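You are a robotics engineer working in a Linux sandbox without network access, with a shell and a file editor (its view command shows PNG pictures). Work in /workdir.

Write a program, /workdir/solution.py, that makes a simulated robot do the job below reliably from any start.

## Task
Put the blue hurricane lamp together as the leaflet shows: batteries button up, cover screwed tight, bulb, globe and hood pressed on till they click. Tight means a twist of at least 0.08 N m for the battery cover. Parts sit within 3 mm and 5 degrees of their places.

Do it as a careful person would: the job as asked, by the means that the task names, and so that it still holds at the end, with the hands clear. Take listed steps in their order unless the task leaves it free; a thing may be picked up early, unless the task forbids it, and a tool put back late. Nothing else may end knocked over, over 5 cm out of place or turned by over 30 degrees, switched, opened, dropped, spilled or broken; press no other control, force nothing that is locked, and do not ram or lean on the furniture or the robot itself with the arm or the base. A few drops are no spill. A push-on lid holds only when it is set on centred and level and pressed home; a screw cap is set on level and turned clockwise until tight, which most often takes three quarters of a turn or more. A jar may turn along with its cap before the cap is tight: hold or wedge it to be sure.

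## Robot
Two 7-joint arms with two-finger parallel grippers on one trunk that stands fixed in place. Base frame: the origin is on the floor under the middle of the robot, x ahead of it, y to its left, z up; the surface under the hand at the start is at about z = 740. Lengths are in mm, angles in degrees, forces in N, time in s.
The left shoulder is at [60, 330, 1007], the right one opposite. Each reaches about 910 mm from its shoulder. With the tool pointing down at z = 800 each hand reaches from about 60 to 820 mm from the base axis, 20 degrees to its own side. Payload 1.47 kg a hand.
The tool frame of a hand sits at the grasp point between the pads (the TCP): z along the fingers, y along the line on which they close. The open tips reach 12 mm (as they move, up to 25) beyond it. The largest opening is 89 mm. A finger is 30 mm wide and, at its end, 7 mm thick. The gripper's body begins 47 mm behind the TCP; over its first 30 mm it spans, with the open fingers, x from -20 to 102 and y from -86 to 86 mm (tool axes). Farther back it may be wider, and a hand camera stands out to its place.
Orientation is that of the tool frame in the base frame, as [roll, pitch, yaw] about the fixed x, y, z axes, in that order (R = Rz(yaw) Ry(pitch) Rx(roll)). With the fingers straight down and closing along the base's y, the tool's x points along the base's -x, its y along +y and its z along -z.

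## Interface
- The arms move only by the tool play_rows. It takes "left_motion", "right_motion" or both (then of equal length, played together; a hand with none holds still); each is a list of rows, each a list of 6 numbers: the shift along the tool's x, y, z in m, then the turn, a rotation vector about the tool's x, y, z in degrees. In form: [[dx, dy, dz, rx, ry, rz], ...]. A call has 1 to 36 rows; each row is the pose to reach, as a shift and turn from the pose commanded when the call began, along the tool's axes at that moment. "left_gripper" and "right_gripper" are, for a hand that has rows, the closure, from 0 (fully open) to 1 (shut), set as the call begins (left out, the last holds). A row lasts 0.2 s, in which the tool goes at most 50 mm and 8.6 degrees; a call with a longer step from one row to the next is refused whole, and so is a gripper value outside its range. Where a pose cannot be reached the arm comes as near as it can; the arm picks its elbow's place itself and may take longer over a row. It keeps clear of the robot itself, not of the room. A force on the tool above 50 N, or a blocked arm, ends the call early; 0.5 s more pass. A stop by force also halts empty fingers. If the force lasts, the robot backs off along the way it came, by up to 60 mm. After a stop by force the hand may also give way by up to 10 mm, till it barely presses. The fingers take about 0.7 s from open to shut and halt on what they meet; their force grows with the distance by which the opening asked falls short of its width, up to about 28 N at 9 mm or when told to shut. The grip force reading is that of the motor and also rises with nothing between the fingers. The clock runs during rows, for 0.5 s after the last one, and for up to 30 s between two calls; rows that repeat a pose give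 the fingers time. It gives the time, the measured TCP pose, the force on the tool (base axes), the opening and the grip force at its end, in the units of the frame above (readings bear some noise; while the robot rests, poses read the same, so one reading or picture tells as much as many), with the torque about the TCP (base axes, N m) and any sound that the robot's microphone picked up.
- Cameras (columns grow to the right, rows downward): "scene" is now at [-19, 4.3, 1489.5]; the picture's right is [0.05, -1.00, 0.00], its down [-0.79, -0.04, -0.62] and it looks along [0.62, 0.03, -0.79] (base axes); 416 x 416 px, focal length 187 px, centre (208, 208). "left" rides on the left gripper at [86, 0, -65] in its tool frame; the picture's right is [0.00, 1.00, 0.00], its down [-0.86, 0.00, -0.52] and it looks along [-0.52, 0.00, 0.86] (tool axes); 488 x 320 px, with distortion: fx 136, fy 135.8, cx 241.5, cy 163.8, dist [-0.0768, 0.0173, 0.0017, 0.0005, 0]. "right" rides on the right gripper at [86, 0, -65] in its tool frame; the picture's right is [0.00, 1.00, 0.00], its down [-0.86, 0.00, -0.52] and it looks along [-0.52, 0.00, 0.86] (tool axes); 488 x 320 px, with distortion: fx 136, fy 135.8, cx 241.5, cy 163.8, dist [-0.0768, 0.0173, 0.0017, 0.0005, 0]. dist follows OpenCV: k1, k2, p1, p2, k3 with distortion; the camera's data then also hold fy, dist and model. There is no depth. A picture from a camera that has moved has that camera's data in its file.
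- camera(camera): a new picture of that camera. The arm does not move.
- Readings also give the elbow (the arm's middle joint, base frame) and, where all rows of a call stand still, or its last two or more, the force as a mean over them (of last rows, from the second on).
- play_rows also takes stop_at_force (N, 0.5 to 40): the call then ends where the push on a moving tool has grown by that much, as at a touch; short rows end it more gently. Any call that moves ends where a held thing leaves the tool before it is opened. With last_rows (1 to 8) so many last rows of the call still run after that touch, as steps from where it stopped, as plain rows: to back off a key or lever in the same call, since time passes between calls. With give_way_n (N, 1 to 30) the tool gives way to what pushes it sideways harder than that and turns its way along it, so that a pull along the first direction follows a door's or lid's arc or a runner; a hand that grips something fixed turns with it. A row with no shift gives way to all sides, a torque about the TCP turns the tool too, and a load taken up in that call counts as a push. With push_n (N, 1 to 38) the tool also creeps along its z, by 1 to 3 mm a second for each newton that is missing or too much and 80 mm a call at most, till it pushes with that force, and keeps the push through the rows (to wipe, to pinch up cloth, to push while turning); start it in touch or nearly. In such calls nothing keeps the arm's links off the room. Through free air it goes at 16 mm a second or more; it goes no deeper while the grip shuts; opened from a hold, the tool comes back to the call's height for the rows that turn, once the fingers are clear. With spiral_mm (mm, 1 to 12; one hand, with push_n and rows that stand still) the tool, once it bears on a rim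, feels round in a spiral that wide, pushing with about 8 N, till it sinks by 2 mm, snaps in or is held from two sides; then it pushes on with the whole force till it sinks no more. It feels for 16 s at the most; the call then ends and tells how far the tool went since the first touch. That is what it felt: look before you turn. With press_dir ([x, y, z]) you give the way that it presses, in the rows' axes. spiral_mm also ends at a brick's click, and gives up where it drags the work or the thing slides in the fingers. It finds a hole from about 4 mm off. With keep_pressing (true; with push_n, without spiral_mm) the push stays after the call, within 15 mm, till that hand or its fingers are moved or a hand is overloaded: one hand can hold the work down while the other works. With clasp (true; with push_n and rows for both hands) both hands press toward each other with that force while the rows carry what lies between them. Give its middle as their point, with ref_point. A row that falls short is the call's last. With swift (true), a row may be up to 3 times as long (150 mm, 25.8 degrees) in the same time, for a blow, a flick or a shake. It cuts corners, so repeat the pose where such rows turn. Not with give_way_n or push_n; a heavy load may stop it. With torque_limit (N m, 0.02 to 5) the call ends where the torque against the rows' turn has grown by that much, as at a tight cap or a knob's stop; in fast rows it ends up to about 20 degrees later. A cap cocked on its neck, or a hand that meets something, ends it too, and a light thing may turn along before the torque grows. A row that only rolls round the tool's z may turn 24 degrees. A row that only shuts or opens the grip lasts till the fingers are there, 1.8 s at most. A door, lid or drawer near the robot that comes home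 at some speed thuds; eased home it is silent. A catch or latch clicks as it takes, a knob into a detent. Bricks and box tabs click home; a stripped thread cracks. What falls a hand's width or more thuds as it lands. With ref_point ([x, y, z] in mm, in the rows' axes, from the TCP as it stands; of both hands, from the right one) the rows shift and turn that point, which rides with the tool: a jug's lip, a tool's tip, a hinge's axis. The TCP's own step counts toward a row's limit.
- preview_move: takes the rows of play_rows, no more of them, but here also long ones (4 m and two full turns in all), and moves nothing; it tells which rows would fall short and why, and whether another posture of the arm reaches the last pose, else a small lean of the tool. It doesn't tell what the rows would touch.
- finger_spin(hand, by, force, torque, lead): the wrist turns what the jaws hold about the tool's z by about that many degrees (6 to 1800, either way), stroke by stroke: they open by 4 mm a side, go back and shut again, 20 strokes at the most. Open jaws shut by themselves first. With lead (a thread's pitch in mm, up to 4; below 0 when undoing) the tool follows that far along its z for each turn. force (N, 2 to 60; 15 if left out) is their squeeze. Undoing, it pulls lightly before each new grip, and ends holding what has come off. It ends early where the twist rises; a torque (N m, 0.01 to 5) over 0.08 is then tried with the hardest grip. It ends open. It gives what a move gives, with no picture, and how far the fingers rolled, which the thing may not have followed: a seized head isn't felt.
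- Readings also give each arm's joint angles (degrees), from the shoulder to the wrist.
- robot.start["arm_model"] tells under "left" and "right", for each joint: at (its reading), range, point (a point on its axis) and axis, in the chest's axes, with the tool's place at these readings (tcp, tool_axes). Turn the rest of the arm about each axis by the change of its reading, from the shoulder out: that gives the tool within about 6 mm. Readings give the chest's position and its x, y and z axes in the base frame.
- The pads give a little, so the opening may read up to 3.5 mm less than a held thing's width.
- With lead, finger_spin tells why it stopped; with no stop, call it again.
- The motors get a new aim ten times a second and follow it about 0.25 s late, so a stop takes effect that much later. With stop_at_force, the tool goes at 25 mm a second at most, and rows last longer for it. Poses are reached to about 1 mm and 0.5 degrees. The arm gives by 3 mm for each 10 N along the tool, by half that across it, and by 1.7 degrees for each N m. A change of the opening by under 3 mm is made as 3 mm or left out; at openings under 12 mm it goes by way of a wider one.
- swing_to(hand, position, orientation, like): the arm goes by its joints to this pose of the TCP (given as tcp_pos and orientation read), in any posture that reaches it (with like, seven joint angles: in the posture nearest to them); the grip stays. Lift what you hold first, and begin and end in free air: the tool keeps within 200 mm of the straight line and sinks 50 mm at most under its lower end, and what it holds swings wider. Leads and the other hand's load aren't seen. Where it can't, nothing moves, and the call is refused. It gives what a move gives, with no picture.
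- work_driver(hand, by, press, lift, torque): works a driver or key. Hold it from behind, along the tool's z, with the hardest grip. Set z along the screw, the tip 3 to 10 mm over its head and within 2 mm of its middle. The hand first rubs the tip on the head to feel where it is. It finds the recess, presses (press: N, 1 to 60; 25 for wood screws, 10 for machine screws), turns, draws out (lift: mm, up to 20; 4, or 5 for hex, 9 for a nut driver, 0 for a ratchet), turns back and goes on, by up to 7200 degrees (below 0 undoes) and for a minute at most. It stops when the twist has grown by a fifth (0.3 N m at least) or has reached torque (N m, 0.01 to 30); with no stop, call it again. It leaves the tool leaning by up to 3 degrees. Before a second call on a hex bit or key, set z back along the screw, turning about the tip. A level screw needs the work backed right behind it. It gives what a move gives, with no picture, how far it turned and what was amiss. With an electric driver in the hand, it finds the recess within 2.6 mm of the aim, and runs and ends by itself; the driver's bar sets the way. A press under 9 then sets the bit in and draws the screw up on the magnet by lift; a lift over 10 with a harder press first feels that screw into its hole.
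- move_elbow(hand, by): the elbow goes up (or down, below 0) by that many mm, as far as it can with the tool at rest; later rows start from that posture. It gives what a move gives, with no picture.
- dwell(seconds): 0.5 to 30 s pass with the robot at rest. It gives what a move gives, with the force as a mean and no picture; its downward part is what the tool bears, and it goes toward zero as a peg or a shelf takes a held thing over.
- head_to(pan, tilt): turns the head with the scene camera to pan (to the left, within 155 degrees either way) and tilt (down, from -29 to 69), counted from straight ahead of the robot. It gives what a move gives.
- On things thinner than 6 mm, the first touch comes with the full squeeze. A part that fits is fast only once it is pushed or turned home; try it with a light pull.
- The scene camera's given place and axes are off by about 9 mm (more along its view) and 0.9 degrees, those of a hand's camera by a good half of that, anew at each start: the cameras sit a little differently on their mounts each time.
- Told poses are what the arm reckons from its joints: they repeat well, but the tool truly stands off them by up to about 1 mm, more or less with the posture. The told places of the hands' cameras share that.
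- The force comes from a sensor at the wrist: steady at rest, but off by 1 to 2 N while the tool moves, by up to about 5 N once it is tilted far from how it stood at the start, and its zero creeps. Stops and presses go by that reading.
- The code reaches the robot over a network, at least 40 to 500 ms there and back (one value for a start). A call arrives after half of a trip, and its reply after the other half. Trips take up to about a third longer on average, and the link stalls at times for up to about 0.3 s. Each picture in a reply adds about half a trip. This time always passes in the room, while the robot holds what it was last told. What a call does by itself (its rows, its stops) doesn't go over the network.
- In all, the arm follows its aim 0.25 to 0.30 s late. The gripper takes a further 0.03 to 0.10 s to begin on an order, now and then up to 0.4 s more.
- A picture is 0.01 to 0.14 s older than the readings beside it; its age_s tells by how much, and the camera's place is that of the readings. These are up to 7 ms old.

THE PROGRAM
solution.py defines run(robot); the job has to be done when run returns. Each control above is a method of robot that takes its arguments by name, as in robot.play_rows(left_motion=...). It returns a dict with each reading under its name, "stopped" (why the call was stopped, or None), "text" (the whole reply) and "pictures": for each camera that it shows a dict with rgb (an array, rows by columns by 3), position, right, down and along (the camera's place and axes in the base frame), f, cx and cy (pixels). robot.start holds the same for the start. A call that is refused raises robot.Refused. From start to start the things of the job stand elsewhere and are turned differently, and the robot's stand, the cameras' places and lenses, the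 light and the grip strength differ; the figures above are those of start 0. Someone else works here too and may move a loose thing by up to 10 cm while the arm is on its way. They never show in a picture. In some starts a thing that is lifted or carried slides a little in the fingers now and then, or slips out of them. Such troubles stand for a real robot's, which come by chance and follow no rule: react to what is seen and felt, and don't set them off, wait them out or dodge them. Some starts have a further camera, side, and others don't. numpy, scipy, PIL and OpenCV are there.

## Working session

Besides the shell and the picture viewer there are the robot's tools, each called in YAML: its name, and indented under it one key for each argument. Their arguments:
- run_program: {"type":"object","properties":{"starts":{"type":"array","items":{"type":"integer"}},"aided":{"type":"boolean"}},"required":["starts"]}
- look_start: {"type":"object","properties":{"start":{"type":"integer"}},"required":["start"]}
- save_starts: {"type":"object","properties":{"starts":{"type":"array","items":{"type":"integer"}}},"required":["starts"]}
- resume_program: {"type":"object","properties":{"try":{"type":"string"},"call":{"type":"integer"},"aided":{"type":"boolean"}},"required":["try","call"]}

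Start 0 reads:
clock: 0.0
left_tcp_pos: [424.2, 325.2, 1023.8]
left_orientation: [179.9, 0.1, 179.8]
left_contact_force: [0.0, 0.0, 0.0]
left_moment: [0.0, 0.0, 0.0]
left_width: 88.8
left_grip_force: 0.2
left_joint angles: [69.3, -41.9, -51.5, 127.4, -31.9, 83.0, -149.7]
left_elbow: [37.9, 504.9, 1247.1]
right_tcp_pos: [375.8, -111.2, 1068.1]
right_orientation: [180.0, 0.0, 180.0]
right_contact_force: [0.0, 0.0, 0.0]
right_moment: [0.0, 0.0, 0.0]
right_width: 88.8
right_grip_force: 0.1
right_joint angles: [48.0, -18.8, -11.2, 118.9, -3.6, 79.5, -141.9]
right_elbow: [37.0, -371.2, 1301.0]
chest position: [0.1, -0.0, 1007.1]
chest axes: [[1.0, 0.0, 0.0], [0.0, 1.0, 0.0], [0.0, 0.0, 1.0]]
head pan, tilt: [3.0, 51.9]
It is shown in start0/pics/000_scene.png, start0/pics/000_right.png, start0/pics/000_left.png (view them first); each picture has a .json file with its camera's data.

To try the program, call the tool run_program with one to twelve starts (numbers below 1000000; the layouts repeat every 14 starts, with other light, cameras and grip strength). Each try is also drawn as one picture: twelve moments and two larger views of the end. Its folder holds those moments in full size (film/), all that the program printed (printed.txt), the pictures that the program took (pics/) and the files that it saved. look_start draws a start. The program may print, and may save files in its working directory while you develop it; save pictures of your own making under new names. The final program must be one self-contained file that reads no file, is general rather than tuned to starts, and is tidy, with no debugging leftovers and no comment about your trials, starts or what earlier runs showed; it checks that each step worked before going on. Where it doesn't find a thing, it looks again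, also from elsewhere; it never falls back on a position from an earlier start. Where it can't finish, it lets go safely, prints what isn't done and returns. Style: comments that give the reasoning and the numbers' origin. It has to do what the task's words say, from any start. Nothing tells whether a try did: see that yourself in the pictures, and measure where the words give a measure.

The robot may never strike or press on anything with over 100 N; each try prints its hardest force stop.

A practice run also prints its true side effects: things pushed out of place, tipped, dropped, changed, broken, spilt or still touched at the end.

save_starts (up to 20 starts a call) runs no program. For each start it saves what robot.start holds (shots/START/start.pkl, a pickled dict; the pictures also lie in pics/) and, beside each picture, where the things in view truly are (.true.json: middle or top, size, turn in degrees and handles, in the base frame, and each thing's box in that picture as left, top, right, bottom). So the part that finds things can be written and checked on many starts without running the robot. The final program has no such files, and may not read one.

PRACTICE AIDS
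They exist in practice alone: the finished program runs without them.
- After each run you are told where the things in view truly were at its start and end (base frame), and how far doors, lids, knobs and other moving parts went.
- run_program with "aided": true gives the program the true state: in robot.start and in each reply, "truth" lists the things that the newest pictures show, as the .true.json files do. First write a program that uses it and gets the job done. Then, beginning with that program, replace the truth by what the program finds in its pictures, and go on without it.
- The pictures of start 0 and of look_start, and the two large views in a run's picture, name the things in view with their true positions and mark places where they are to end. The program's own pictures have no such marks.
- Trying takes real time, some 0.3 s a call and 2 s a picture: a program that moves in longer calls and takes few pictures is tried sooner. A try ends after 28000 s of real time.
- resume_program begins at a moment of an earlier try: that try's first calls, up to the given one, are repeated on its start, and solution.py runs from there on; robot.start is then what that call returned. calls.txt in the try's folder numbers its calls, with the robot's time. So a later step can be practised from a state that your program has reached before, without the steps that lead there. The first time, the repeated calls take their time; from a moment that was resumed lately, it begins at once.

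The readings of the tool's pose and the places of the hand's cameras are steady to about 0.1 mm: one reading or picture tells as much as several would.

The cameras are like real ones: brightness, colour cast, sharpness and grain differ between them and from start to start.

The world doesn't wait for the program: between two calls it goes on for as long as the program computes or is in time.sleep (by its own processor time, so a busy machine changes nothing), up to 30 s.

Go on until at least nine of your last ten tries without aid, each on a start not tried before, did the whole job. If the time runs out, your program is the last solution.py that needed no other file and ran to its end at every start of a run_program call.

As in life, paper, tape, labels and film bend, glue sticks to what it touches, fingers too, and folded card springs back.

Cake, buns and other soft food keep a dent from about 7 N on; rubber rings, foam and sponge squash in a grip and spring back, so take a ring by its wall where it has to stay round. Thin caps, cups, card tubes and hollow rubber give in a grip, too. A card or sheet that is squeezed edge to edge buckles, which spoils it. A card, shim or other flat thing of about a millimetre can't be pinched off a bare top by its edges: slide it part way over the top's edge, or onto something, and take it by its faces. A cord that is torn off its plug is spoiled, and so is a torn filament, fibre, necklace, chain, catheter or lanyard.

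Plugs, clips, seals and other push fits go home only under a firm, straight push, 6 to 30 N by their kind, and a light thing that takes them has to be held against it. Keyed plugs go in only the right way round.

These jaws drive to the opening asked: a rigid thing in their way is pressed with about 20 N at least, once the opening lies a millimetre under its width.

```bash
cd /workdir; ls -laR . | head -100; for f in start0/pics/*.json; do echo $f; cat $f; echo; done; nproc; free -g; python3 -c "import cv2, scipy, numpy, sys; print(cv2.__version__, scipy.__version__, numpy.__version__, sys.version)"; pip list 2>/dev/null
```

```text
.:
total 16
drwxr-xr-x  4 agent agent 4096 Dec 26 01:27 .
drwxr-xr-x 22 root  root  4096 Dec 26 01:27 ..
drwxr-xr-x  2 agent agent 4096 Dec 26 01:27 pics
drwxr-xr-x  3 agent agent 4096 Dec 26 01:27 start0

./pics:
total 8
drwxr-xr-x 2 agent agent 4096 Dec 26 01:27 .
drwxr-xr-x 4 agent agent 4096 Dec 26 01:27 ..

./start0:
total 12
drwxr-xr-x 3 agent agent 4096 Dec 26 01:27 .
drwxr-xr-x 4 agent agent 4096 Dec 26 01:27 ..
drwxr-xr-x 2 agent agent 4096 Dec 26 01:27 pics

./start0/pics:
total 768
drwxr-xr-x 2 agent agent   4096 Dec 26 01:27 .
drwxr-xr-x 3 agent agent   4096 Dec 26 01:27 ..
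-rw-r--r-- 1 agent agent    272 Jan  1  1970 000_left.json
-rw-r--r-- 1 agent agent 237057 Jan  1  1970 000_left.png
-rw-r--r-- 1 agent agent    274 Jan  1  1970 000_right.json
-rw-r--r-- 1 agent agent 239251 Jan  1  1970 000_right.png
-rw-r--r-- 1 agent agent    193 Jan  1  1970 000_scene.json
-rw-r--r-- 1 agent agent 283406 Jan  1  1970 000_scene.png
start0/pics/000_left.json
{"position": [337.3, 326.0, 1087.8], "right": [0.0053, 1.0, 0.0012], "down": [0.8559, -0.0051, 0.5172], "along": [0.5172, -0.0017, -0.8559], "f": 136.0, "cx": 241.5, "cy": 163.8, "fy": 135.8, "dist": [-0.0768, 0.0173, 0.0017, 0.0005, 0], "model": "radial", "age_s": 0.123}
start0/pics/000_right.json
{"position": [290.3, -111.6, 1133.3], "right": [0.0019, 1.0, -0.0007], "down": [0.8566, -0.0013, 0.5159], "along": [0.5159, -0.0016, -0.8566], "f": 136.0, "cx": 241.5, "cy": 163.8, "fy": 135.8, "dist": [-0.0768, 0.0173, 0.0017, 0.0005, 0], "model": "radial", "age_s": 0.132}
start0/pics/000_scene.json
{"position": [-19.0, 4.3, 1489.5], "right": [0.0518, -0.9987, 0.0], "down": [-0.7856, -0.0407, -0.6174], "along": [0.6166, 0.032, -0.7867], "f": 187.4, "cx": 208.0, "cy": 208.0, "age_s": 0.134}
2
               total        used        free      shared  buff/cache   available
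Mem:               3           0           3           0           0           3
Swap:              0           0           0
4.12.0 1.16.1 2.3.5 3.13.15 (main, Aug  5 2026, 12:25:43) [GCC 15.3.0]
```

View /workdir/start0/pics/000_scene.png

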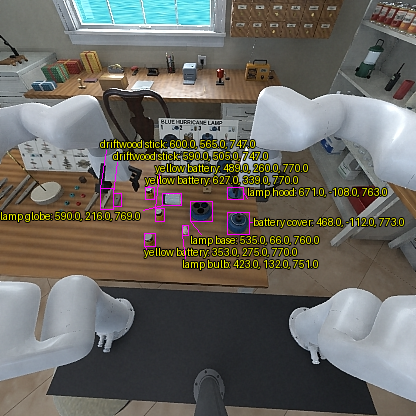

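View /workdir/start0/pics/000_right.png

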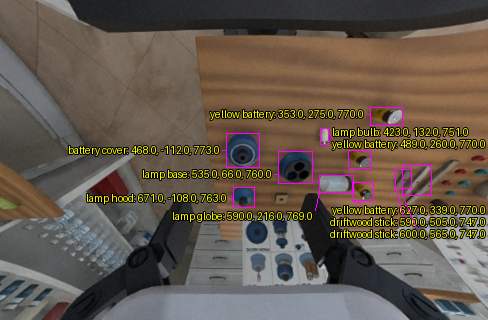

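View /workdir/start0/pics/000_left.png

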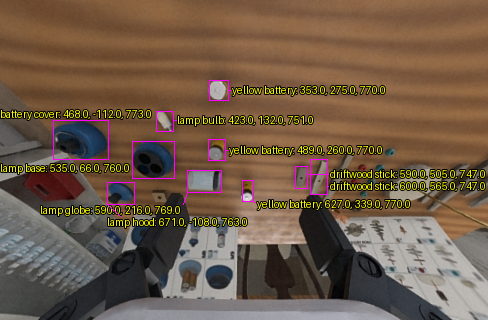

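save_starts:
  starts: [0,1,2,3,4,5,6,7,8,9,10,11,12,13]

```text
shots/0: start.pkl, pics/000_scene.true.json, pics/000_right.true.json, pics/000_left.true.json
shots/1: start.pkl, pics/000_scene.true.json, pics/000_right.true.json, pics/000_left.true.json, pics/000_side.true.json
shots/2: start.pkl, pics/000_scene.true.json, pics/000_right.true.json, pics/000_left.true.json, pics/000_side.true.json
shots/3: start.pkl, pics/000_scene.true.json, pics/000_right.true.json, pics/000_left.true.json, pics/000_side.true.json
shots/4: start.pkl, pics/000_scene.true.json, pics/000_right.true.json, pics/000_left.true.json, pics/000_side.true.json
shots/5: start.pkl, pics/000_scene.true.json, pics/000_right.true.json, pics/000_left.true.json, pics/000_side.true.json
shots/6: start.pkl, pics/000_scene.true.json, pics/000_right.true.json, pics/000_left.true.json
shots/7: start.pkl, pics/000_scene.true.json, pics/000_right.true.json, pics/000_left.true.json
shots/8: start.pkl, pics/000_scene.true.json, pics/000_right.true.json, pics/000_left.true.json, pics/000_side.true.json
shots/9: start.pkl, pics/000_scene.true.json, pics/000_right.true.json, pics/000_left.true.json
shots/10: start.pkl, pics/000_scene.true.json, pics/000_right.true.json, pics/000_left.true.json, pics/000_side.true.json
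shots/11: start.pkl, pics/000_scene.true.json, pics/000_right.true.json, pics/000_left.true.json, pics/000_side.true.json
shots/12: start.pkl, pics/000_scene.true.json, pics/000_right.true.json, pics/000_left.true.json, pics/000_side.true.json
shots/13: start.pkl, pics/000_scene.true.json, pics/000_right.true.json, pics/000_left.true.json
```

look_start:
  start: 1

```text
clock: 0.0
left_tcp_pos: [549.3, 356.2, 1034.8]
left_orientation: [-180.0, 0.1, -179.9]
left_contact_force: [0.0, 0.0, 0.0]
left_moment: [0.0, 0.0, 0.0]
left_width: 88.9
left_grip_force: 0.2
left_joint angles: [103.1, -42.5, -79.8, 100.4, -41.8, 89.0, -152.3]
left_elbow: [154.1, 505.0, 1228.9]
right_tcp_pos: [445.1, -128.4, 987.7]
right_orientation: [179.9, 0.1, 180.0]
right_contact_force: [0.0, 0.0, 0.0]
right_moment: [0.0, 0.0, 0.0]
right_width: 88.9
right_grip_force: 0.1
right_joint angles: [41.5, -7.7, -13.2, 121.7, -1.9, 65.7, -150.8]
right_elbow: [77.1, -331.1, 1304.0]
chest position: [0.0, 0.1, 1007.0]
chest axes: [[1.0, 0.0, 0.0], [0.0, 1.0, 0.0], [0.0, 0.0, 1.0]]
pictures: runs/002_start1/pics/000_scene.png, runs/002_start1/pics/000_right.png, runs/002_start1/pics/000_left.png, runs/002_start1/pics/000_side.png
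```

```bash
cd /workdir; cat shots/0/pics/000_scene.true.json; echo; cat shots/1/pics/000_side.true.json; echo; cat shots/1/pics/000_side.json; python3 -c "
import pickle
s=pickle.load(open('shots/1/start.pkl','rb'))
for k,v in s.items():
    if k=='pictures':
        for c,p in v.items(): print(c,{a:(b.shape if a=='rgb' else b) for a,b in p.items()})
    else: print(k,':',v)
"
```

```text
{"time_s": 0.0, "things": [{"name": "lamp base", "centre": [535.0, 66.0, 760.0], "size": [110.0, 110.0, 40.0], "yaw": -145.0, "tilt": 0, "foot_top_z": [740.0, 780.0], "box": [190, 201, 212, 221]}, {"name": "yellow battery", "centre": [353.0, 275.0, 770.0], "size": [33.0, 33.0, 61.0], "yaw": -63.0, "tilt": 0, "foot_top_z": [740.0, 801.0], "box": [144, 233, 155, 246]}, {"name": "yellow battery", "centre": [627.0, 339.0, 770.0], "size": [33.0, 33.0, 61.0], "yaw": -43.0, "tilt": 0, "foot_top_z": [740.0, 801.0], "box": [145, 187, 154, 199]}, {"name": "yellow battery", "centre": [489.0, 260.0, 770.0], "size": [33.0, 33.0, 61.0], "yaw": 31.0, "tilt": 0, "foot_top_z": [740.0, 801.0], "box": [155, 208, 164, 221]}, {"name": "battery cover", "centre": [468.0, -112.0, 773.0], "size": [96.0, 96.0, 66.0], "yaw": -151.0, "tilt": 0, "foot_top_z": [740.0, 806.0], "box": [227, 212, 249, 234]}, {"name": "lamp bulb", "centre": [423.0, 132.0, 751.0], "size": [23.0, 23.0, 51.0], "yaw": -55.0, "tilt": 88, "foot_top_z": [737.0, 765.0], "box": [182, 225, 188, 235]}, {"name": "lamp globe", "centre": [590.0, 216.0, 769.0], "size": [58.0, 58.0, 85.0], "yaw": 7.0, "tilt": 90, "foot_top_z": [740.0, 798.0], "box": [162, 193, 181, 205]}, {"name": "lamp hood", "centre": [671.0, -108.0, 763.0], "size": [84.0, 84.0, 47.0], "yaw": 119.0, "tilt": 0, "foot_top_z": [740.0, 787.0], "box": [227, 187, 243, 199]}, {"name": "driftwood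 stick", "centre": [590.0, 505.0, 747.0], "size": [78.0, 27.0, 15.0], "yaw": 1.0, "tilt": 0, "foot_top_z": [740.0, 755.0], "box": [113, 193, 121, 206]}, {"name": "driftwood stick", "centre": [600.0, 565.0, 747.0], "size": [138.0, 29.0, 15.0], "yaw": -2.0, "tilt": 0, "foot_top_z": [740.0, 755.0], "box": [100, 188, 113, 209]}]}
{"time_s": 0.0, "things": [{"name": "lamp base", "centre": [514.0, 150.0, 760.0], "size": [110.0, 110.0, 40.0], "yaw": 21.0, "tilt": 0, "foot_top_z": [740.0, 780.0], "box": [274, 173, 305, 201]}, {"name": "yellow battery", "centre": [802.0, 117.0, 770.0], "size": [33.0, 33.0, 61.0], "yaw": -146.0, "tilt": 0, "foot_top_z": [740.0, 801.0], "box": [236, 236, 246, 251]}, {"name": "yellow battery", "centre": [665.0, 203.0, 770.0], "size": [33.0, 33.0, 61.0], "yaw": -34.0, "tilt": 0, "foot_top_z": [740.0, 801.0], "box": [277, 216, 288, 231]}, {"name": "yellow battery", "centre": [594.0, 280.0, 770.0], "size": [33.0, 33.0, 61.0], "yaw": 163.0, "tilt": 0, "foot_top_z": [740.0, 801.0], "box": [306, 210, 317, 225]}, {"name": "battery cover", "centre": [483.0, -11.0, 773.0], "size": [96.0, 96.0, 66.0], "yaw": -134.0, "tilt": 0, "foot_top_z": [740.0, 806.0], "box": [244, 148, 269, 174]}, {"name": "lamp bulb", "centre": [781.0, -133.0, 751.0], "size": [23.0, 23.0, 51.0], "yaw": -3.0, "tilt": 88, "foot_top_z": [737.0, 765.0], "box": [180, 202, 191, 214]}, {"name": "lamp globe", "centre": [646.0, 60.0, 769.0], "size": [58.0, 58.0, 85.0], "yaw": -14.0, "tilt": 90, "foot_top_z": [740.0, 798.0], "box": [236, 188, 264, 215]}, {"name": "lamp hood", "centre": [628.0, -76.0, 763.0], "size": [84.0, 84.0, 47.0], "yaw": -107.0, "tilt": 0, "foot_top_z": [740.0, 787.0], "box": [210, 174, 233, 194]}, {"name": "driftwood stick", "centre": [640.0, 505.0, 747.0], "size": [78.0, 27.0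, 15.0], "yaw": 1.0, "tilt": 0, "foot_top_z": [740.0, 755.0], "box": [357, 250, 369, 273]}, {"name": "driftwood stick", "centre": [650.0, 565.0, 747.0], "size": [138.0, 29.0, 15.0], "yaw": -2.0, "tilt": 0, "foot_top_z": [740.0, 755.0], "box": [368, 254, 387, 291]}, {"name": "bulb holder", "centre": [730.0, 40.0, 748.0], "size": [44.0, 44.0, 16.0], "yaw": -90.0, "tilt": 0, "foot_top_z": [740.0, 756.0], "box": [225, 211, 242, 228]}, {"name": "driftwood stick", "centre": [670.0, 625.0, 747.0], "size": [228.0, 28.0, 15.0], "yaw": -2.0, "tilt": 0, "foot_top_z": [740.0, 755.0], "box": [374, 258, 409, 315]}]}
{"position": [1320.3, 475.2, 2329.7], "right": [-0.5031, 0.8642, 0.0], "down": [0.7458, 0.4342, -0.5052], "along": [-0.4366, -0.2542, -0.863], "f": 483.6, "cx": 260.0, "cy": 176.0, "age_s": 0.032}stopped : None
text : clock: 0.0
left_tcp_pos: [549.3, 356.2, 1034.8]
left_orientation: [-180.0, 0.1, -179.9]
left_contact_force: [0.0, 0.0, 0.0]
left_moment: [0.0, 0.0, 0.0]
left_width: 88.9
left_grip_force: 0.2
left_joint angles: [103.1, -42.5, -79.8, 100.4, -41.8, 89.0, -152.3]
left_elbow: [154.1, 505.0, 1228.9]
right_tcp_pos: [445.1, -128.4, 987.7]
right_orientation: [179.9, 0.1, 180.0]
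right_contact_force: [0.0, 0.0, 0.0]
right_moment: [0.0, 0.0, 0.0]
right_width: 88.9
right_grip_force: 0.1
right_joint angles: [41.5, -7.7, -13.2, 121.7, -1.9, 65.7, -150.8]
right_elbow: [77.1, -331.1, 1304.0]
chest position: [0.0, 0.1, 1007.0]
chest axes: [[1.0, 0.0, 0.0], [0.0, 1.0, 0.0], [0.0, 0.0, 1.0]]
clock : 0.0
left_tcp_pos : [549.3, 356.2, 1034.8]
left_orientation : [-180.0, 0.1, -179.9]
left_contact_force : [0.0, 0.0, 0.0]
left_moment : [0.0, 0.0, 0.0]
left_width : 88.9
left_grip_force : 0.2
left_joint angles : [103.1, -42.5, -79.8, 100.4, -41.8, 89.0, -152.3]
left_elbow : [154.1, 505.0, 1228.9]
right_tcp_pos : [445.1, -128.4, 987.7]
right_orientation : [179.9, 0.1, 180.0]
right_contact_force : [0.0, 0.0, 0.0]
right_moment : [0.0, 0.0, 0.0]
right_width : 88.9
right_grip_force : 0.1
right_joint angles : [41.5, -7.7, -13.2, 121.7, -1.9, 65.7, -150.8]
right_elbow : [77.1, -331.1, 1304.0]
chest position : [0.0, 0.1, 1007.0]
chest axes : [[1.0, 0.0, 0.0], [0.0, 1.0, 0.0], [0.0, 0.0, 1.0]]
scene {'position': array([-3919.4,   336.5,  2337.1]), 'right': array([-0.6027, -0.7979,  0.    ]), 'down': array([-0.2275,  0.1719, -0.9585]), 'along': array([ 0.7648, -0.5777, -0.2851]), 'f': 174.5, 'cx': 208.0, 'cy': 208.0, 'age_s': 0.048, 'rgb': (416, 416, 3)}
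right {'position': array([ 359.3, -128.6, 1052.5]), 'right': array([0.    , 1.    , 0.0025]), 'down': array([ 0.8556, -0.0013,  0.5176]), 'along': array([ 0.5176,  0.0021, -0.8556]), 'f': 136.0, 'cx': 241.5, 'cy': 163.8, 'fy': 135.8, 'dist': array([-0.0768,  0.0173,  0.0017,  0.0005,  0.    ]), 'model': 'radial', 'age_s': 0.034, 'rgb': (320, 488, 3)}
left {'position': array([ 462.5,  356.3, 1098.7]), 'right': array([-2.4e-03,  1.0e+00,  8.0e-04]), 'down': array([0.8557, 0.0017, 0.5175]), 'along': array([ 0.5175,  0.002 , -0.8557]), 'f': 136.0, 'cx': 241.5, 'cy': 163.8, 'fy': 135.8, 'dist': array([-0.0768,  0.0173,  0.0017,  0.0005,  0.    ]), 'model': 'radial', 'age_s': 0.037, 'rgb': (320, 488, 3)}
side {'position': array([1320.3,  475.2, 2329.7]), 'right': array([-0.5031,  0.8642,  0.    ]), 'down': array([ 0.7458,  0.4342, -0.5052]), 'along': array([-0.4366, -0.2542, -0.863 ]), 'f': 483.6, 'cx': 260.0, 'cy': 176.0, 'age_s': 0.032, 'rgb': (352, 520, 3)}
arm_model : {'left': {'at': [103.11, -42.55, -79.84, 100.42, -41.77, 89.04, -152.29], 'range': [[-175.0, 175.0], [-116.0, 118.0], [-175.0, 175.0], [-3.0, 181.0], [-175.0, 175.0], [-95.0, 178.0], [-175.0, 175.0]], 'point': [[60.0, 330.0, 0.0], [60.0, 330.0, 0.0], [104.9, 523.0, 215.9], [153.7, 504.6, 222.1], [481.9, 391.2, 274.5], [481.9, 391.2, 274.5], [549.4, 356.0, 177.6]], 'axis': [[0.0, 0.0, -1.0], [0.9739, -0.2268, 0.0], [-0.1534, -0.6586, -0.7367], [0.3364, 0.6662, -0.6656], [-0.8861, 0.4633, 0.0159], [0.4633, 0.8862, 0.0007], [-0.001, -0.0003, 1.0]], 'slides': [False, False, False, False, False, False, False], 'tcp': [549.5, 356.1, 27.8], 'tool_axes': [[-1.0, -0.0018, -0.001], [-0.0018, 1.0, 0.0003], [0.001, 0.0003, -1.0]]}, 'right': {'at': [41.52, -7.69, -13.25, 121.73, -1.88, 65.66, -150.8], 'range': [[-175.0, 175.0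], [-116.0, 118.0], [-175.0, 175.0], [-3.0, 181.0], [-175.0, 175.0], [-95.0, 178.0], [-175.0, 175.0]], 'point': [[60.0, -330.0, 0.0], [60.0, -330.0, 0.0], [30.7, -356.0, 290.4], [76.6, -331.4, 297.2], [378.3, -165.9, 227.3], [378.3, -165.9, 227.3], [444.8, -128.7, 130.4]], 'axis': [[0.0, 0.0, 1.0], [-0.6629, 0.7487, 0.0], [-0.1001, -0.0887, 0.991], [-0.4752, 0.8793, 0.0307], [0.7962, 0.4446, -0.4104], [-0.4873, 0.8733, 0.0007], [0.0013, 0.0016, -1.0]], 'slides': [False, False, False, False, False, False, False], 'tcp': [445.0, -128.5, -19.4], 'tool_axes': [[-1.0, 0.0007, -0.0013], [0.0007, 1.0, 0.0016], [0.0013, 0.0016, -1.0]]}}
```

View /workdir/runs/002_start1/pics/000_side.png

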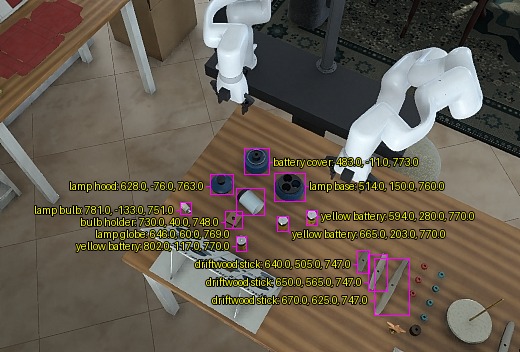

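View /workdir/runs/002_start1/pics/000_scene.png

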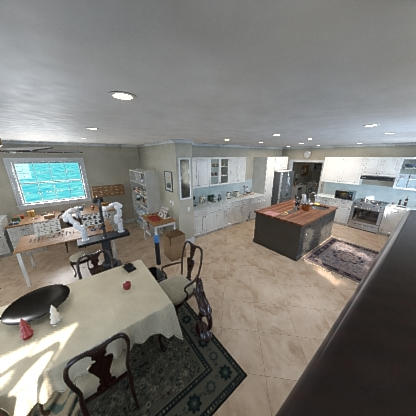

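```bash
cd /workdir; cat > survey.py <<'E'
import pickle, json, glob, numpy as np
for s in range(14):
    st=pickle.load(open(f'shots/{s}/start.pkl','rb'))
    th={}
    for f in glob.glob(f'shots/{s}/pics/*.true.json'):
        for t in json.load(open(f))['things']:
            th[(t['name'],tuple(t['centre']))]=t
    print('== start',s,'L',st['left_tcp_pos'],st['left_orientation'],'R',st['right_tcp_pos'],st['right_orientation'],'chest',st['chest position'])
    print('   cams',{c:(p['position'].tolist(),p['f'],p['rgb'].shape) for c,p in st['pictures'].items()}, st.get('head pan, tilt'))
    for k in sorted(th):
        t=th[k]; print('     ',t['name'],t['centre'],t['size'],t['yaw'],t['tilt'],t['foot_top_z'],{a:b for a,b in t.items() if a not in('name','centre','size','yaw','tilt','foot_top_z','box')})
E
python3 survey.py
```

```text
== start 0 L [424.2, 325.2, 1023.8] [179.9, 0.1, 179.8] R [375.8, -111.2, 1068.1] [180.0, 0.0, 180.0] chest [0.1, -0.0, 1007.1]
   cams {'scene': ([-19.0, 4.3, 1489.5], 187.4, (416, 416, 3)), 'right': ([290.3, -111.6, 1133.3], 136.0, (320, 488, 3)), 'left': ([337.3, 326.0, 1087.8], 136.0, (320, 488, 3))} [3.0, 51.9]
      battery cover [468.0, -112.0, 773.0] [96.0, 96.0, 66.0] -151.0 0 [740.0, 806.0] {}
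      driftwood stick [590.0, 505.0, 747.0] [78.0, 27.0, 15.0] 1.0 0 [740.0, 755.0] {}
      driftwood stick [600.0, 565.0, 747.0] [138.0, 29.0, 15.0] -2.0 0 [740.0, 755.0] {}
      lamp base [535.0, 66.0, 760.0] [110.0, 110.0, 40.0] -145.0 0 [740.0, 780.0] {}
      lamp bulb [423.0, 132.0, 751.0] [23.0, 23.0, 51.0] -55.0 88 [737.0, 765.0] {}
      lamp globe [590.0, 216.0, 769.0] [58.0, 58.0, 85.0] 7.0 90 [740.0, 798.0] {}
      lamp hood [671.0, -108.0, 763.0] [84.0, 84.0, 47.0] 119.0 0 [740.0, 787.0] {}
      yellow battery [353.0, 275.0, 770.0] [33.0, 33.0, 61.0] -63.0 0 [740.0, 801.0] {}
      yellow battery [489.0, 260.0, 770.0] [33.0, 33.0, 61.0] 31.0 0 [740.0, 801.0] {}
      yellow battery [627.0, 339.0, 770.0] [33.0, 33.0, 61.0] -43.0 0 [740.0, 801.0] {}
== start 1 L [549.3, 356.2, 1034.8] [-180.0, 0.1, -179.9] R [445.1, -128.4, 987.7] [179.9, 0.1, 180.0] chest [0.0, 0.1, 1007.0]
   cams {'scene': ([-3919.4, 336.5, 2337.1], 174.5, (416, 416, 3)), 'right': ([359.3, -128.6, 1052.5], 136.0, (320, 488, 3)), 'left': ([462.5, 356.3, 1098.7], 136.0, (320, 488, 3)), 'side': ([1320.3, 475.2, 2329.7], 483.6, (352, 520, 3))} None
      battery cover [483.0, -11.0, 773.0] [96.0, 96.0, 66.0] -134.0 0 [740.0, 806.0] {}
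      bulb holder [730.0, 40.0, 748.0] [44.0, 44.0, 16.0] -90.0 0 [740.0, 756.0] {}
      driftwood stick [640.0, 505.0, 747.0] [78.0, 27.0, 15.0] 1.0 0 [740.0, 755.0] {}
      driftwood stick [650.0, 565.0, 747.0] [138.0, 29.0, 15.0] -2.0 0 [740.0, 755.0] {}
      driftwood stick [670.0, 625.0, 747.0] [228.0, 28.0, 15.0] -2.0 0 [740.0, 755.0] {}
      lamp base [514.0, 150.0, 760.0] [110.0, 110.0, 40.0] 21.0 0 [740.0, 780.0] {}
      lamp bulb [781.0, -133.0, 751.0] [23.0, 23.0, 51.0] -3.0 88 [737.0, 765.0] {}
      lamp globe [646.0, 60.0, 769.0] [58.0, 58.0, 85.0] -14.0 90 [740.0, 798.0] {}
      lamp hood [628.0, -76.0, 763.0] [84.0, 84.0, 47.0] -107.0 0 [740.0, 787.0] {}
      yellow battery [594.0, 280.0, 770.0] [33.0, 33.0, 61.0] 163.0 0 [740.0, 801.0] {}
      yellow battery [665.0, 203.0, 770.0] [33.0, 33.0, 61.0] -34.0 0 [740.0, 801.0] {}
      yellow battery [802.0, 117.0, 770.0] [33.0, 33.0, 61.0] -146.0 0 [740.0, 801.0] {}
== start 2 L [492.5, 401.3, 1051.5] [180.0, 0.0, -179.9] R [511.7, -30.5, 996.7] [180.0, 0.3, -179.9] chest [-0.0, 0.2, 1007.1]
   cams {'scene': ([903.2, 1182.1, 2332.6], 283.7, (416, 416, 3)), 'right': ([425.1, -31.3, 1061.1], 136.0, (320, 488, 3)), 'left': ([406.4, 402.0, 1115.6], 136.0, (320, 488, 3)), 'side': ([-2972.3, 1318.6, 2336.1], 262.8, (352, 520, 3))} None
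      battery cover [629.0, 103.0, 773.0] [96.0, 96.0, 66.0] 10.0 0 [740.0, 806.0] {}
      bulb holder [730.0, 140.0, 748.0] [44.0, 44.0, 16.0] -90.0 0 [740.0, 756.0] {}
      driftwood stick [640.0, 605.0, 747.0] [78.0, 27.0, 15.0] 1.0 0 [740.0, 755.0] {}
      driftwood stick [650.0, 665.0, 747.0] [138.0, 29.0, 15.0] -2.0 0 [740.0, 755.0] {}
      lamp base [732.0, 268.0, 760.0] [110.0, 110.0, 40.0] -138.0 0 [740.0, 780.0] {}
      lamp bulb [516.0, 201.0, 751.0] [23.0, 23.0, 51.0] -100.0 88 [737.0, 765.0] {}
      lamp globe [501.0, 86.0, 769.0] [58.0, 58.0, 85.0] -48.0 90 [740.0, 798.0] {}
      lamp hood [747.0, 4.0, 763.0] [84.0, 84.0, 47.0] -174.0 0 [740.0, 787.0] {}
      yellow battery [415.0, 274.0, 770.0] [33.0, 33.0, 61.0] 11.0 0 [740.0, 801.0] {}
      yellow battery [558.0, 273.0, 770.0] [33.0, 33.0, 61.0] 153.0 0 [740.0, 801.0] {}
      yellow battery [707.0, 416.0, 770.0] [33.0, 33.0, 61.0] -104.0 0 [740.0, 801.0] {}
== start 3 L [421.6, 383.2, 1075.6] [-179.8, 0.1, 180.0] R [462.0, -20.6, 986.5] [-179.9, 0.0, -179.9] chest [-0.2, 0.2, 1007.1]
   cams {'scene': ([1027.2, 1226.5, 2259.5], 303.4, (416, 416, 3)), 'right': ([376.0, -21.3, 1051.3], 136.0, (320, 488, 3)), 'left': ([334.9, 384.2, 1139.3], 136.0, (320, 488, 3)), 'side': ([-881.7, 2118.9, 2339.3], 417.7, (352, 520, 3))} None
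      battery cover [524.0, 139.0, 773.0] [96.0, 96.0, 66.0] -159.0 0 [740.0, 806.0] {}
      bulb holder [730.0, 140.0, 748.0] [44.0, 44.0, 16.0] -90.0 0 [740.0, 756.0] {}
      lamp base [466.0, 452.0, 760.0] [110.0, 110.0, 40.0] 160.0 0 [740.0, 780.0] {}
      lamp bulb [793.0, 33.0, 751.0] [23.0, 23.0, 51.0] 40.0 88 [737.0, 765.0] {}
      lamp globe [742.0, 250.0, 769.0] [58.0, 58.0, 85.0] -21.0 90 [740.0, 798.0] {}
      lamp hood [606.0, -32.0, 763.0] [84.0, 84.0, 47.0] -60.0 0 [740.0, 787.0] {}
      yellow battery [419.0, 251.0, 770.0] [33.0, 33.0, 61.0] 47.0 0 [740.0, 801.0] {}
      yellow battery [607.0, 278.0, 770.0] [33.0, 33.0, 61.0] 71.0 0 [740.0, 801.0] {}
      yellow battery [703.0, 52.0, 770.0] [33.0, 33.0, 61.0] 14.0 0 [740.0, 801.0] {}
== start 4 L [467.2, 244.2, 1029.2] [-179.9, 0.1, -179.9] R [431.5, -167.8, 1038.6] [-180.0, 0.0, 179.9] chest [-0.0, -0.1, 1007.1]
   cams {'scene': ([142.1, 1799.7, 2322.9], 420.0, (416, 416, 3)), 'right': ([344.6, -167.7, 1103.6], 136.0, (320, 488, 3)), 'left': ([381.3, 244.2, 1093.4], 136.0, (320, 488, 3)), 'side': ([-1996.8, 1928.0, 2324.4], 341.1, (352, 520, 3))} None
      battery cover [435.0, 129.0, 773.0] [96.0, 96.0, 66.0] 108.0 0 [740.0, 806.0] {}
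      bulb holder [680.0, 40.0, 748.0] [44.0, 44.0, 16.0] -90.0 0 [740.0, 756.0] {}
      driftwood stick [590.0, 505.0, 747.0] [78.0, 27.0, 15.0] 1.0 0 [740.0, 755.0] {}
      driftwood stick [600.0, 565.0, 747.0] [138.0, 29.0, 15.0] -2.0 0 [740.0, 755.0] {}
      lamp base [661.0, -174.0, 760.0] [110.0, 110.0, 40.0] -18.0 0 [740.0, 780.0] {}
      lamp bulb [478.0, 283.0, 751.0] [23.0, 23.0, 51.0] 80.0 88 [738.0, 764.0] {}
      lamp globe [561.0, 335.0, 769.0] [58.0, 58.0, 85.0] -82.0 90 [740.0, 798.0] {}
      lamp hood [575.0, 24.0, 763.0] [84.0, 84.0, 47.0] 137.0 0 [740.0, 787.0] {}
      yellow battery [580.0, 134.0, 770.0] [33.0, 33.0, 61.0] -79.0 0 [740.0, 801.0] {}
      yellow battery [616.0, 241.0, 770.0] [33.0, 33.0, 61.0] 77.0 0 [740.0, 801.0] {}
      yellow battery [646.0, 158.0, 770.0] [33.0, 33.0, 61.0] -115.0 0 [740.0, 801.0] {}
== start 5 L [439.3, 327.3, 1060.6] [-179.8, 0.1, -180.0] R [381.2, -89.1, 1064.0] [-180.0, 0.0, -180.0] chest [-0.1, -0.1, 1007.0]
   cams {'scene': ([-1489.7, 1991.6, 2287.2], 289.3, (416, 416, 3)), 'right': ([294.3, -88.9, 1129.2], 136.0, (320, 488, 3)), 'left': ([353.6, 327.4, 1124.6], 136.0, (320, 488, 3)), 'side': ([627.1, 1654.4, 2285.5], 322.6, (352, 520, 3))} None
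      battery cover [558.0, -71.0, 773.0] [96.0, 96.0, 66.0] -84.0 0 [740.0, 806.0] {}
      driftwood stick [590.0, 505.0, 747.0] [78.0, 27.0, 15.0] 1.0 0 [740.0, 755.0] {}
      driftwood stick [600.0, 565.0, 747.0] [138.0, 29.0, 15.0] -2.0 0 [740.0, 755.0] {}
      lamp base [560.0, 100.0, 760.0] [110.0, 110.0, 40.0] -90.0 0 [740.0, 780.0] {}
      lamp bulb [462.0, 149.0, 751.0] [23.0, 23.0, 51.0] -148.0 88 [737.0, 765.0] {}
      lamp globe [661.0, 341.0, 769.0] [58.0, 58.0, 85.0] -137.0 90 [740.0, 798.0] {}
      lamp hood [354.0, 52.0, 763.0] [84.0, 84.0, 47.0] -20.0 0 [740.0, 787.0] {}
      yellow battery [515.0, 311.0, 770.0] [33.0, 33.0, 61.0] -161.0 0 [740.0, 801.0] {}
      yellow battery [574.0, 301.0, 770.0] [33.0, 33.0, 61.0] 60.0 0 [740.0, 801.0] {}
      yellow battery [632.0, 228.0, 770.0] [33.0, 33.0, 61.0] 72.0 0 [740.0, 801.0] {}
== start 6 L [427.4, 177.3, 1077.7] [-180.0, 0.0, -180.0] R [444.0, -130.1, 1057.0] [180.0, 0.0, -180.0] chest [0.0, -0.2, 1006.9]
   cams {'scene': ([-16.1, 7.2, 1493.6], 177.4, (416, 416, 3)), 'right': ([357.1, -130.8, 1121.7], 136.0, (320, 488, 3)), 'left': ([342.0, 177.4, 1141.7], 136.0, (320, 488, 3))} [4.8, 49.1]
      battery cover [572.0, -114.0, 773.0] [96.0, 96.0, 66.0] 25.0 0 [740.0, 806.0] {}
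      lamp base [512.0, 67.0, 760.0] [110.0, 110.0, 40.0] -127.0 0 [740.0, 780.0] {}
      lamp bulb [821.0, 338.0, 751.0] [23.0, 23.0, 51.0] -9.0 88 [737.0, 765.0] {}
      lamp globe [729.0, 134.0, 769.0] [58.0, 58.0, 85.0] 40.0 90 [740.0, 798.0] {}
      lamp hood [777.0, -90.0, 763.0] [84.0, 84.0, 47.0] 11.0 0 [740.0, 787.0] {}
      yellow battery [502.0, 263.0, 770.0] [33.0, 33.0, 61.0] 163.0 0 [740.0, 801.0] {}
      yellow battery [634.0, 71.0, 770.0] [33.0, 33.0, 61.0] 42.0 0 [740.0, 801.0] {}
      yellow battery [711.0, 259.0, 770.0] [33.0, 33.0, 61.0] 58.0 0 [740.0, 801.0] {}
== start 7 L [405.8, 352.4, 1094.7] [180.0, 0.0, -180.0] R [382.2, -87.2, 1056.4] [-179.9, 0.0, -179.9] chest [-0.0, 0.2, 1007.2]
   cams {'scene': ([-21.1, 5.8, 1487.0], 168.8, (416, 416, 3)), 'right': ([295.3, -87.6, 1121.3], 136.0, (320, 488, 3)), 'left': ([320.2, 352.8, 1158.4], 136.0, (320, 488, 3))} [4.2, 53.6]
      battery cover [458.0, -24.0, 773.0] [96.0, 96.0, 66.0] -145.0 0 [740.0, 806.0] {}
      bulb holder [680.0, 40.0, 748.0] [44.0, 44.0, 16.0] -90.0 0 [740.0, 756.0] {}
      driftwood stick [590.0, 505.0, 747.0] [78.0, 27.0, 15.0] 1.0 0 [740.0, 755.0] {}
      lamp base [392.0, 124.0, 760.0] [110.0, 110.0, 40.0] 100.0 0 [740.0, 780.0] {}
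      lamp bulb [715.0, -160.0, 751.0] [23.0, 23.0, 51.0] -41.0 88 [737.0, 765.0] {}
      lamp globe [662.0, 326.0, 769.0] [58.0, 58.0, 85.0] -165.0 90 [740.0, 798.0] {}
      lamp hood [622.0, -57.0, 763.0] [84.0, 84.0, 47.0] 25.0 0 [740.0, 787.0] {}
      yellow battery [390.0, 244.0, 770.0] [33.0, 33.0, 61.0] 104.0 0 [740.0, 801.0] {}
      yellow battery [596.0, 53.0, 770.0] [33.0, 33.0, 61.0] 1.0 0 [740.0, 801.0] {}
      yellow battery [667.0, 170.0, 770.0] [33.0, 33.0, 61.0] -51.0 0 [740.0, 801.0] {}
== start 8 L [458.7, 286.1, 994.1] [180.0, 0.0, -179.9] R [385.4, -69.2, 1088.2] [-180.0, 0.0, 180.0] chest [-0.2, -0.1, 1007.2]
   cams {'scene': ([-20.4, 8.7, 1488.2], 164.4, (416, 416, 3)), 'right': ([299.7, -69.3, 1153.4], 136.0, (320, 488, 3)), 'left': ([371.6, 286.7, 1057.9], 136.0, (320, 488, 3)), 'side': ([1201.9, 528.1, 2246.2], 483.6, (352, 520, 3))} [6.1, 52.8]
      battery cover [430.0, -75.0, 773.0] [96.0, 96.0, 66.0] -37.0 0 [740.0, 806.0] {}
      bulb holder [680.0, 40.0, 748.0] [44.0, 44.0, 16.0] -90.0 0 [740.0, 756.0] {}
      driftwood stick [590.0, 505.0, 747.0] [78.0, 27.0, 15.0] 1.0 0 [740.0, 755.0] {}
      driftwood stick [600.0, 565.0, 747.0] [138.0, 29.0, 15.0] -2.0 0 [740.0, 755.0] {}
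      driftwood stick [620.0, 625.0, 747.0] [228.0, 28.0, 15.0] -2.0 0 [740.0, 755.0] {}
      lamp base [562.0, 77.0, 760.0] [110.0, 110.0, 40.0] -18.0 0 [740.0, 780.0] {}
      lamp bulb [762.0, -113.0, 751.0] [23.0, 23.0, 51.0] -31.0 88 [737.0, 765.0] {}
      lamp globe [415.0, 155.0, 769.0] [58.0, 58.0, 85.0] 134.0 90 [740.0, 798.0] {}
      lamp hood [622.0, -88.0, 763.0] [84.0, 84.0, 47.0] 2.0 0 [740.0, 787.0] {}
      leaflet [844.0, 185.0, 873.0] [420.0, 193.0, 265.0] -89.0 0 [740.0, 1005.0] {}
      yellow battery [408.0, 273.0, 770.0] [33.0, 33.0, 61.0] 144.0 0 [740.0, 801.0] {}
      yellow battery [598.0, 328.0, 770.0] [33.0, 33.0, 61.0] 155.0 0 [740.0, 801.0] {}
      yellow battery [614.0, 202.0, 770.0] [33.0, 33.0, 61.0] 41.0 0 [740.0, 801.0] {}
== start 9 L [414.3, 274.4, 1076.0] [180.0, 0.0, -180.0] R [461.7, -33.5, 1010.3] [-180.0, 0.0, -180.0] chest [-0.0, 0.1, 1006.9]
   cams {'scene': ([-21.4, 13.6, 1487.8], 183.2, (416, 416, 3)), 'right': ([374.8, -33.8, 1075.1], 136.0, (320, 488, 3)), 'left': ([328.8, 274.3, 1140.3], 136.0, (320, 488, 3))} [9.6, 53.1]
      battery cover [409.0, -51.0, 773.0] [96.0, 96.0, 66.0] -26.0 0 [740.0, 806.0] {}
      bulb holder [680.0, 40.0, 748.0] [44.0, 44.0, 16.0] -90.0 0 [740.0, 756.0] {}
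      driftwood stick [590.0, 505.0, 747.0] [78.0, 27.0, 15.0] 1.0 0 [740.0, 755.0] {}
      lamp base [557.0, 128.0, 760.0] [110.0, 110.0, 40.0] 35.0 0 [740.0, 780.0] {}
      lamp bulb [546.0, -48.0, 751.0] [23.0, 23.0, 51.0] -9.0 88 [737.0, 765.0] {}
      lamp globe [727.0, 249.0, 769.0] [58.0, 58.0, 85.0] -27.0 90 [740.0, 798.0] {}
      lamp hood [719.0, -89.0, 763.0] [84.0, 84.0, 47.0] 179.0 0 [740.0, 787.0] {}
      yellow battery [387.0, 139.0, 770.0] [33.0, 33.0, 61.0] 5.0 0 [740.0, 801.0] {}
      yellow battery [466.0, 317.0, 770.0] [33.0, 33.0, 61.0] -146.0 0 [740.0, 801.0] {}
      yellow battery [578.0, 260.0, 770.0] [33.0, 33.0, 61.0] 104.0 0 [740.0, 801.0] {}
== start 10 L [390.7, 247.8, 1055.0] [179.9, 0.1, 179.9] R [457.2, -71.5, 1008.3] [-180.0, 0.0, 180.0] chest [-0.2, -0.2, 1006.8]
   cams {'scene': ([-20.7, -1.1, 1487.4], 176.3, (416, 416, 3)), 'right': ([371.4, -71.3, 1073.3], 136.0, (320, 488, 3)), 'left': ([303.6, 247.5, 1118.9], 136.0, (320, 488, 3)), 'side': ([1218.9, 445.2, 2236.3], 483.6, (352, 520, 3))} [-0.8, 53.4]
      battery cover [441.0, -100.0, 773.0] [96.0, 96.0, 66.0] -134.0 0 [740.0, 806.0] {}
      bulb holder [680.0, 40.0, 748.0] [44.0, 44.0, 16.0] -90.0 0 [740.0, 756.0] {}
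      driftwood stick [590.0, 505.0, 747.0] [78.0, 27.0, 15.0] 1.0 0 [740.0, 755.0] {}
      lamp base [580.0, 66.0, 760.0] [110.0, 110.0, 40.0] 83.0 0 [740.0, 780.0] {}
      lamp bulb [689.0, -47.0, 751.0] [23.0, 23.0, 51.0] -81.0 88 [737.0, 765.0] {}
      lamp globe [676.0, 239.0, 782.0] [58.0, 58.0, 85.0] -28.0 0 [740.0, 825.0] {}
      lamp hood [637.0, -135.0, 763.0] [84.0, 84.0, 47.0] -27.0 0 [740.0, 787.0] {}
      yellow battery [453.0, 61.0, 770.0] [33.0, 33.0, 61.0] 54.0 0 [740.0, 801.0] {}
      yellow battery [473.0, 208.0, 770.0] [33.0, 33.0, 61.0] 161.0 0 [740.0, 801.0] {}
      yellow battery [557.0, 217.0, 770.0] [33.0, 33.0, 61.0] 2.0 0 [740.0, 801.0] {}
== start 11 L [408.0, 219.6, 1050.9] [180.0, 0.2, -179.8] R [447.7, -117.3, 1021.0] [180.0, 0.0, 179.9] chest [-0.1, -0.1, 1007.0]
   cams {'scene': ([-18.1, -5.3, 1490.8], 203.3, (416, 416, 3)), 'right': ([362.0, -117.4, 1085.7], 136.0, (320, 488, 3)), 'left': ([321.0, 220.2, 1114.7], 136.0, (320, 488, 3)), 'side': ([737.6, 1142.3, 2323.6], 247.7, (352, 520, 3))} [-3.6, 51.0]
      battery cover [491.0, -123.0, 773.0] [96.0, 96.0, 66.0] 51.0 0 [740.0, 806.0] {}
      bulb holder [730.0, 40.0, 748.0] [44.0, 44.0, 16.0] -90.0 0 [740.0, 756.0] {}
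      lamp base [509.0, 51.0, 760.0] [110.0, 110.0, 40.0] -25.0 0 [740.0, 780.0] {}
      lamp bulb [785.0, 118.0, 751.0] [23.0, 23.0, 51.0] -138.0 88 [737.0, 765.0] {}
      lamp globe [647.0, 270.0, 769.0] [58.0, 58.0, 85.0] 35.0 90 [740.0, 798.0] {}
      lamp hood [701.0, -89.0, 763.0] [84.0, 84.0, 47.0] 33.0 0 [740.0, 787.0] {}
      yellow battery [543.0, 248.0, 770.0] [33.0, 33.0, 61.0] 82.0 0 [740.0, 801.0] {}
      yellow battery [642.0, 116.0, 770.0] [33.0, 33.0, 61.0] -155.0 0 [740.0, 801.0] {}
      yellow battery [717.0, 118.0, 770.0] [33.0, 33.0, 61.0] 12.0 0 [740.0, 801.0] {}
== start 12 L [512.5, 394.2, 1056.6] [180.0, 0.0, -180.0] R [386.0, -66.6, 1094.2] [-180.0, 0.0, -179.9] chest [-0.1, 0.0, 1006.8]
   cams {'scene': ([833.4, 2146.2, 2291.9], 499.4, (416, 416, 3)), 'right': ([299.1, -66.5, 1159.3], 136.0, (320, 488, 3)), 'left': ([426.9, 393.4, 1120.6], 136.0, (320, 488, 3)), 'side': ([-1485.1, 2514.0, 2293.0], 441.0, (352, 520, 3))} None
      battery cover [565.0, -103.0, 773.0] [96.0, 96.0, 66.0] 64.0 0 [740.0, 806.0] {}
      driftwood stick [590.0, 505.0, 747.0] [78.0, 27.0, 15.0] 1.0 0 [740.0, 755.0] {}
      driftwood stick [600.0, 565.0, 747.0] [138.0, 29.0, 15.0] -2.0 0 [740.0, 755.0] {}
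      driftwood stick [620.0, 625.0, 747.0] [228.0, 28.0, 15.0] -2.0 0 [740.0, 755.0] {}
      lamp base [536.0, 85.0, 760.0] [110.0, 110.0, 40.0] 109.0 0 [740.0, 780.0] {}
      lamp bulb [742.0, 36.0, 751.0] [23.0, 23.0, 51.0] -49.0 88 [737.0, 765.0] {}
      lamp globe [703.0, 250.0, 769.0] [58.0, 58.0, 85.0] -33.0 90 [740.0, 798.0] {}
      lamp hood [707.0, -86.0, 763.0] [84.0, 84.0, 47.0] 49.0 0 [740.0, 787.0] {}
      yellow battery [485.0, 270.0, 770.0] [33.0, 33.0, 61.0] -41.0 0 [740.0, 801.0] {}
      yellow battery [565.0, 371.0, 770.0] [33.0, 33.0, 61.0] 157.0 0 [740.0, 801.0] {}
      yellow battery [583.0, 240.0, 770.0] [33.0, 33.0, 61.0] -102.0 0 [740.0, 801.0] {}
== start 13 L [458.8, 273.4, 989.5] [180.0, 0.0, -180.0] R [370.1, -127.2, 1073.5] [-180.0, 0.0, 180.0] chest [0.1, 0.1, 1007.0]
   cams {'scene': ([-10.0, 10.3, 1503.7], 160.6, (416, 416, 3)), 'right': ([283.8, -127.2, 1137.7], 136.0, (320, 488, 3)), 'left': ([372.9, 273.2, 1053.7], 136.0, (320, 488, 3))} [6.4, 42.7]
      battery cover [468.0, -105.0, 773.0] [96.0, 96.0, 66.0] 106.0 0 [740.0, 806.0] {}
      bulb holder [680.0, 40.0, 748.0] [44.0, 44.0, 16.0] -90.0 0 [740.0, 756.0] {}
      driftwood stick [590.0, 505.0, 747.0] [78.0, 27.0, 15.0] 1.0 0 [740.0, 755.0] {}
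      driftwood stick [600.0, 565.0, 747.0] [138.0, 29.0, 15.0] -2.0 0 [740.0, 755.0] {}
      lamp base [556.0, 117.0, 760.0] [110.0, 110.0, 40.0] 12.0 0 [740.0, 780.0] {}
      lamp bulb [671.0, 220.0, 751.0] [23.0, 23.0, 51.0] -85.0 88 [737.0, 765.0] {}
      lamp globe [707.0, 304.0, 769.0] [58.0, 58.0, 85.0] -128.0 90 [740.0, 798.0] {}
      lamp hood [668.0, -124.0, 763.0] [84.0, 84.0, 47.0] -47.0 0 [740.0, 787.0] {}
      yellow battery [397.0, 104.0, 770.0] [33.0, 33.0, 61.0] 157.0 0 [740.0, 801.0] {}
      yellow battery [559.0, 233.0, 770.0] [33.0, 33.0, 61.0] -14.0 0 [740.0, 801.0] {}
      yellow battery [751.0, 33.0, 770.0] [33.0, 33.0, 61.0] -25.0 0 [740.0, 801.0] {}
```

```bash
cd /workdir; mkdir -p view; cat > mont.py <<'E'
import sys, cv2, numpy as np
# usage: mont.py out cols scale files...
out, cols, sc = sys.argv[1], int(sys.argv[2]), float(sys.argv[3])
ims=[]
for f in sys.argv[4:]:
    crop=None
    if '@' in f:
        f,c=f.split('@'); crop=list(map(int,c.split(',')))
    im=cv2.imread(f)
    if crop: im=im[crop[1]:crop[3],crop[0]:crop[2]]
    im=cv2.resize(im,None,fx=sc,fy=sc,interpolation=cv2.INTER_CUBIC)
    lab='/'.join(f.split('/')[-3:]).replace('/pics','').replace('.png','')
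    cv2.putText(im,lab[-28:],(3,12),0,0.4,(0,255,255),1)
    ims.append(im)
h=max(i.shape[0] for i in ims); w=max(i.shape[1] for i in ims)
rows=(len(ims)+cols-1)//cols
M=np.zeros((rows*h,cols*w,3),np.uint8)
for k,i in enumerate(ims):
    M[(k//cols)*h:(k//cols)*h+i.shape[0],(k%cols)*w:(k%cols)*w+i.shape[1]]=i
cv2.imwrite(out,M)
E
python3 mont.py view/a.png 2 1.5 shots/0/pics/000_right.png shots/0/pics/000_left.png shots/1/pics/000_right.png shots/1/pics/000_left.png shots/2/pics/000_right.png shots/2/pics/000_left.png
python3 mont.py view/b.png 2 5 shots/0/pics/000_scene.png@130,105,270,255 shots/11/pics/000_scene.png@130,105,270,255
```

```text
(no output)
```

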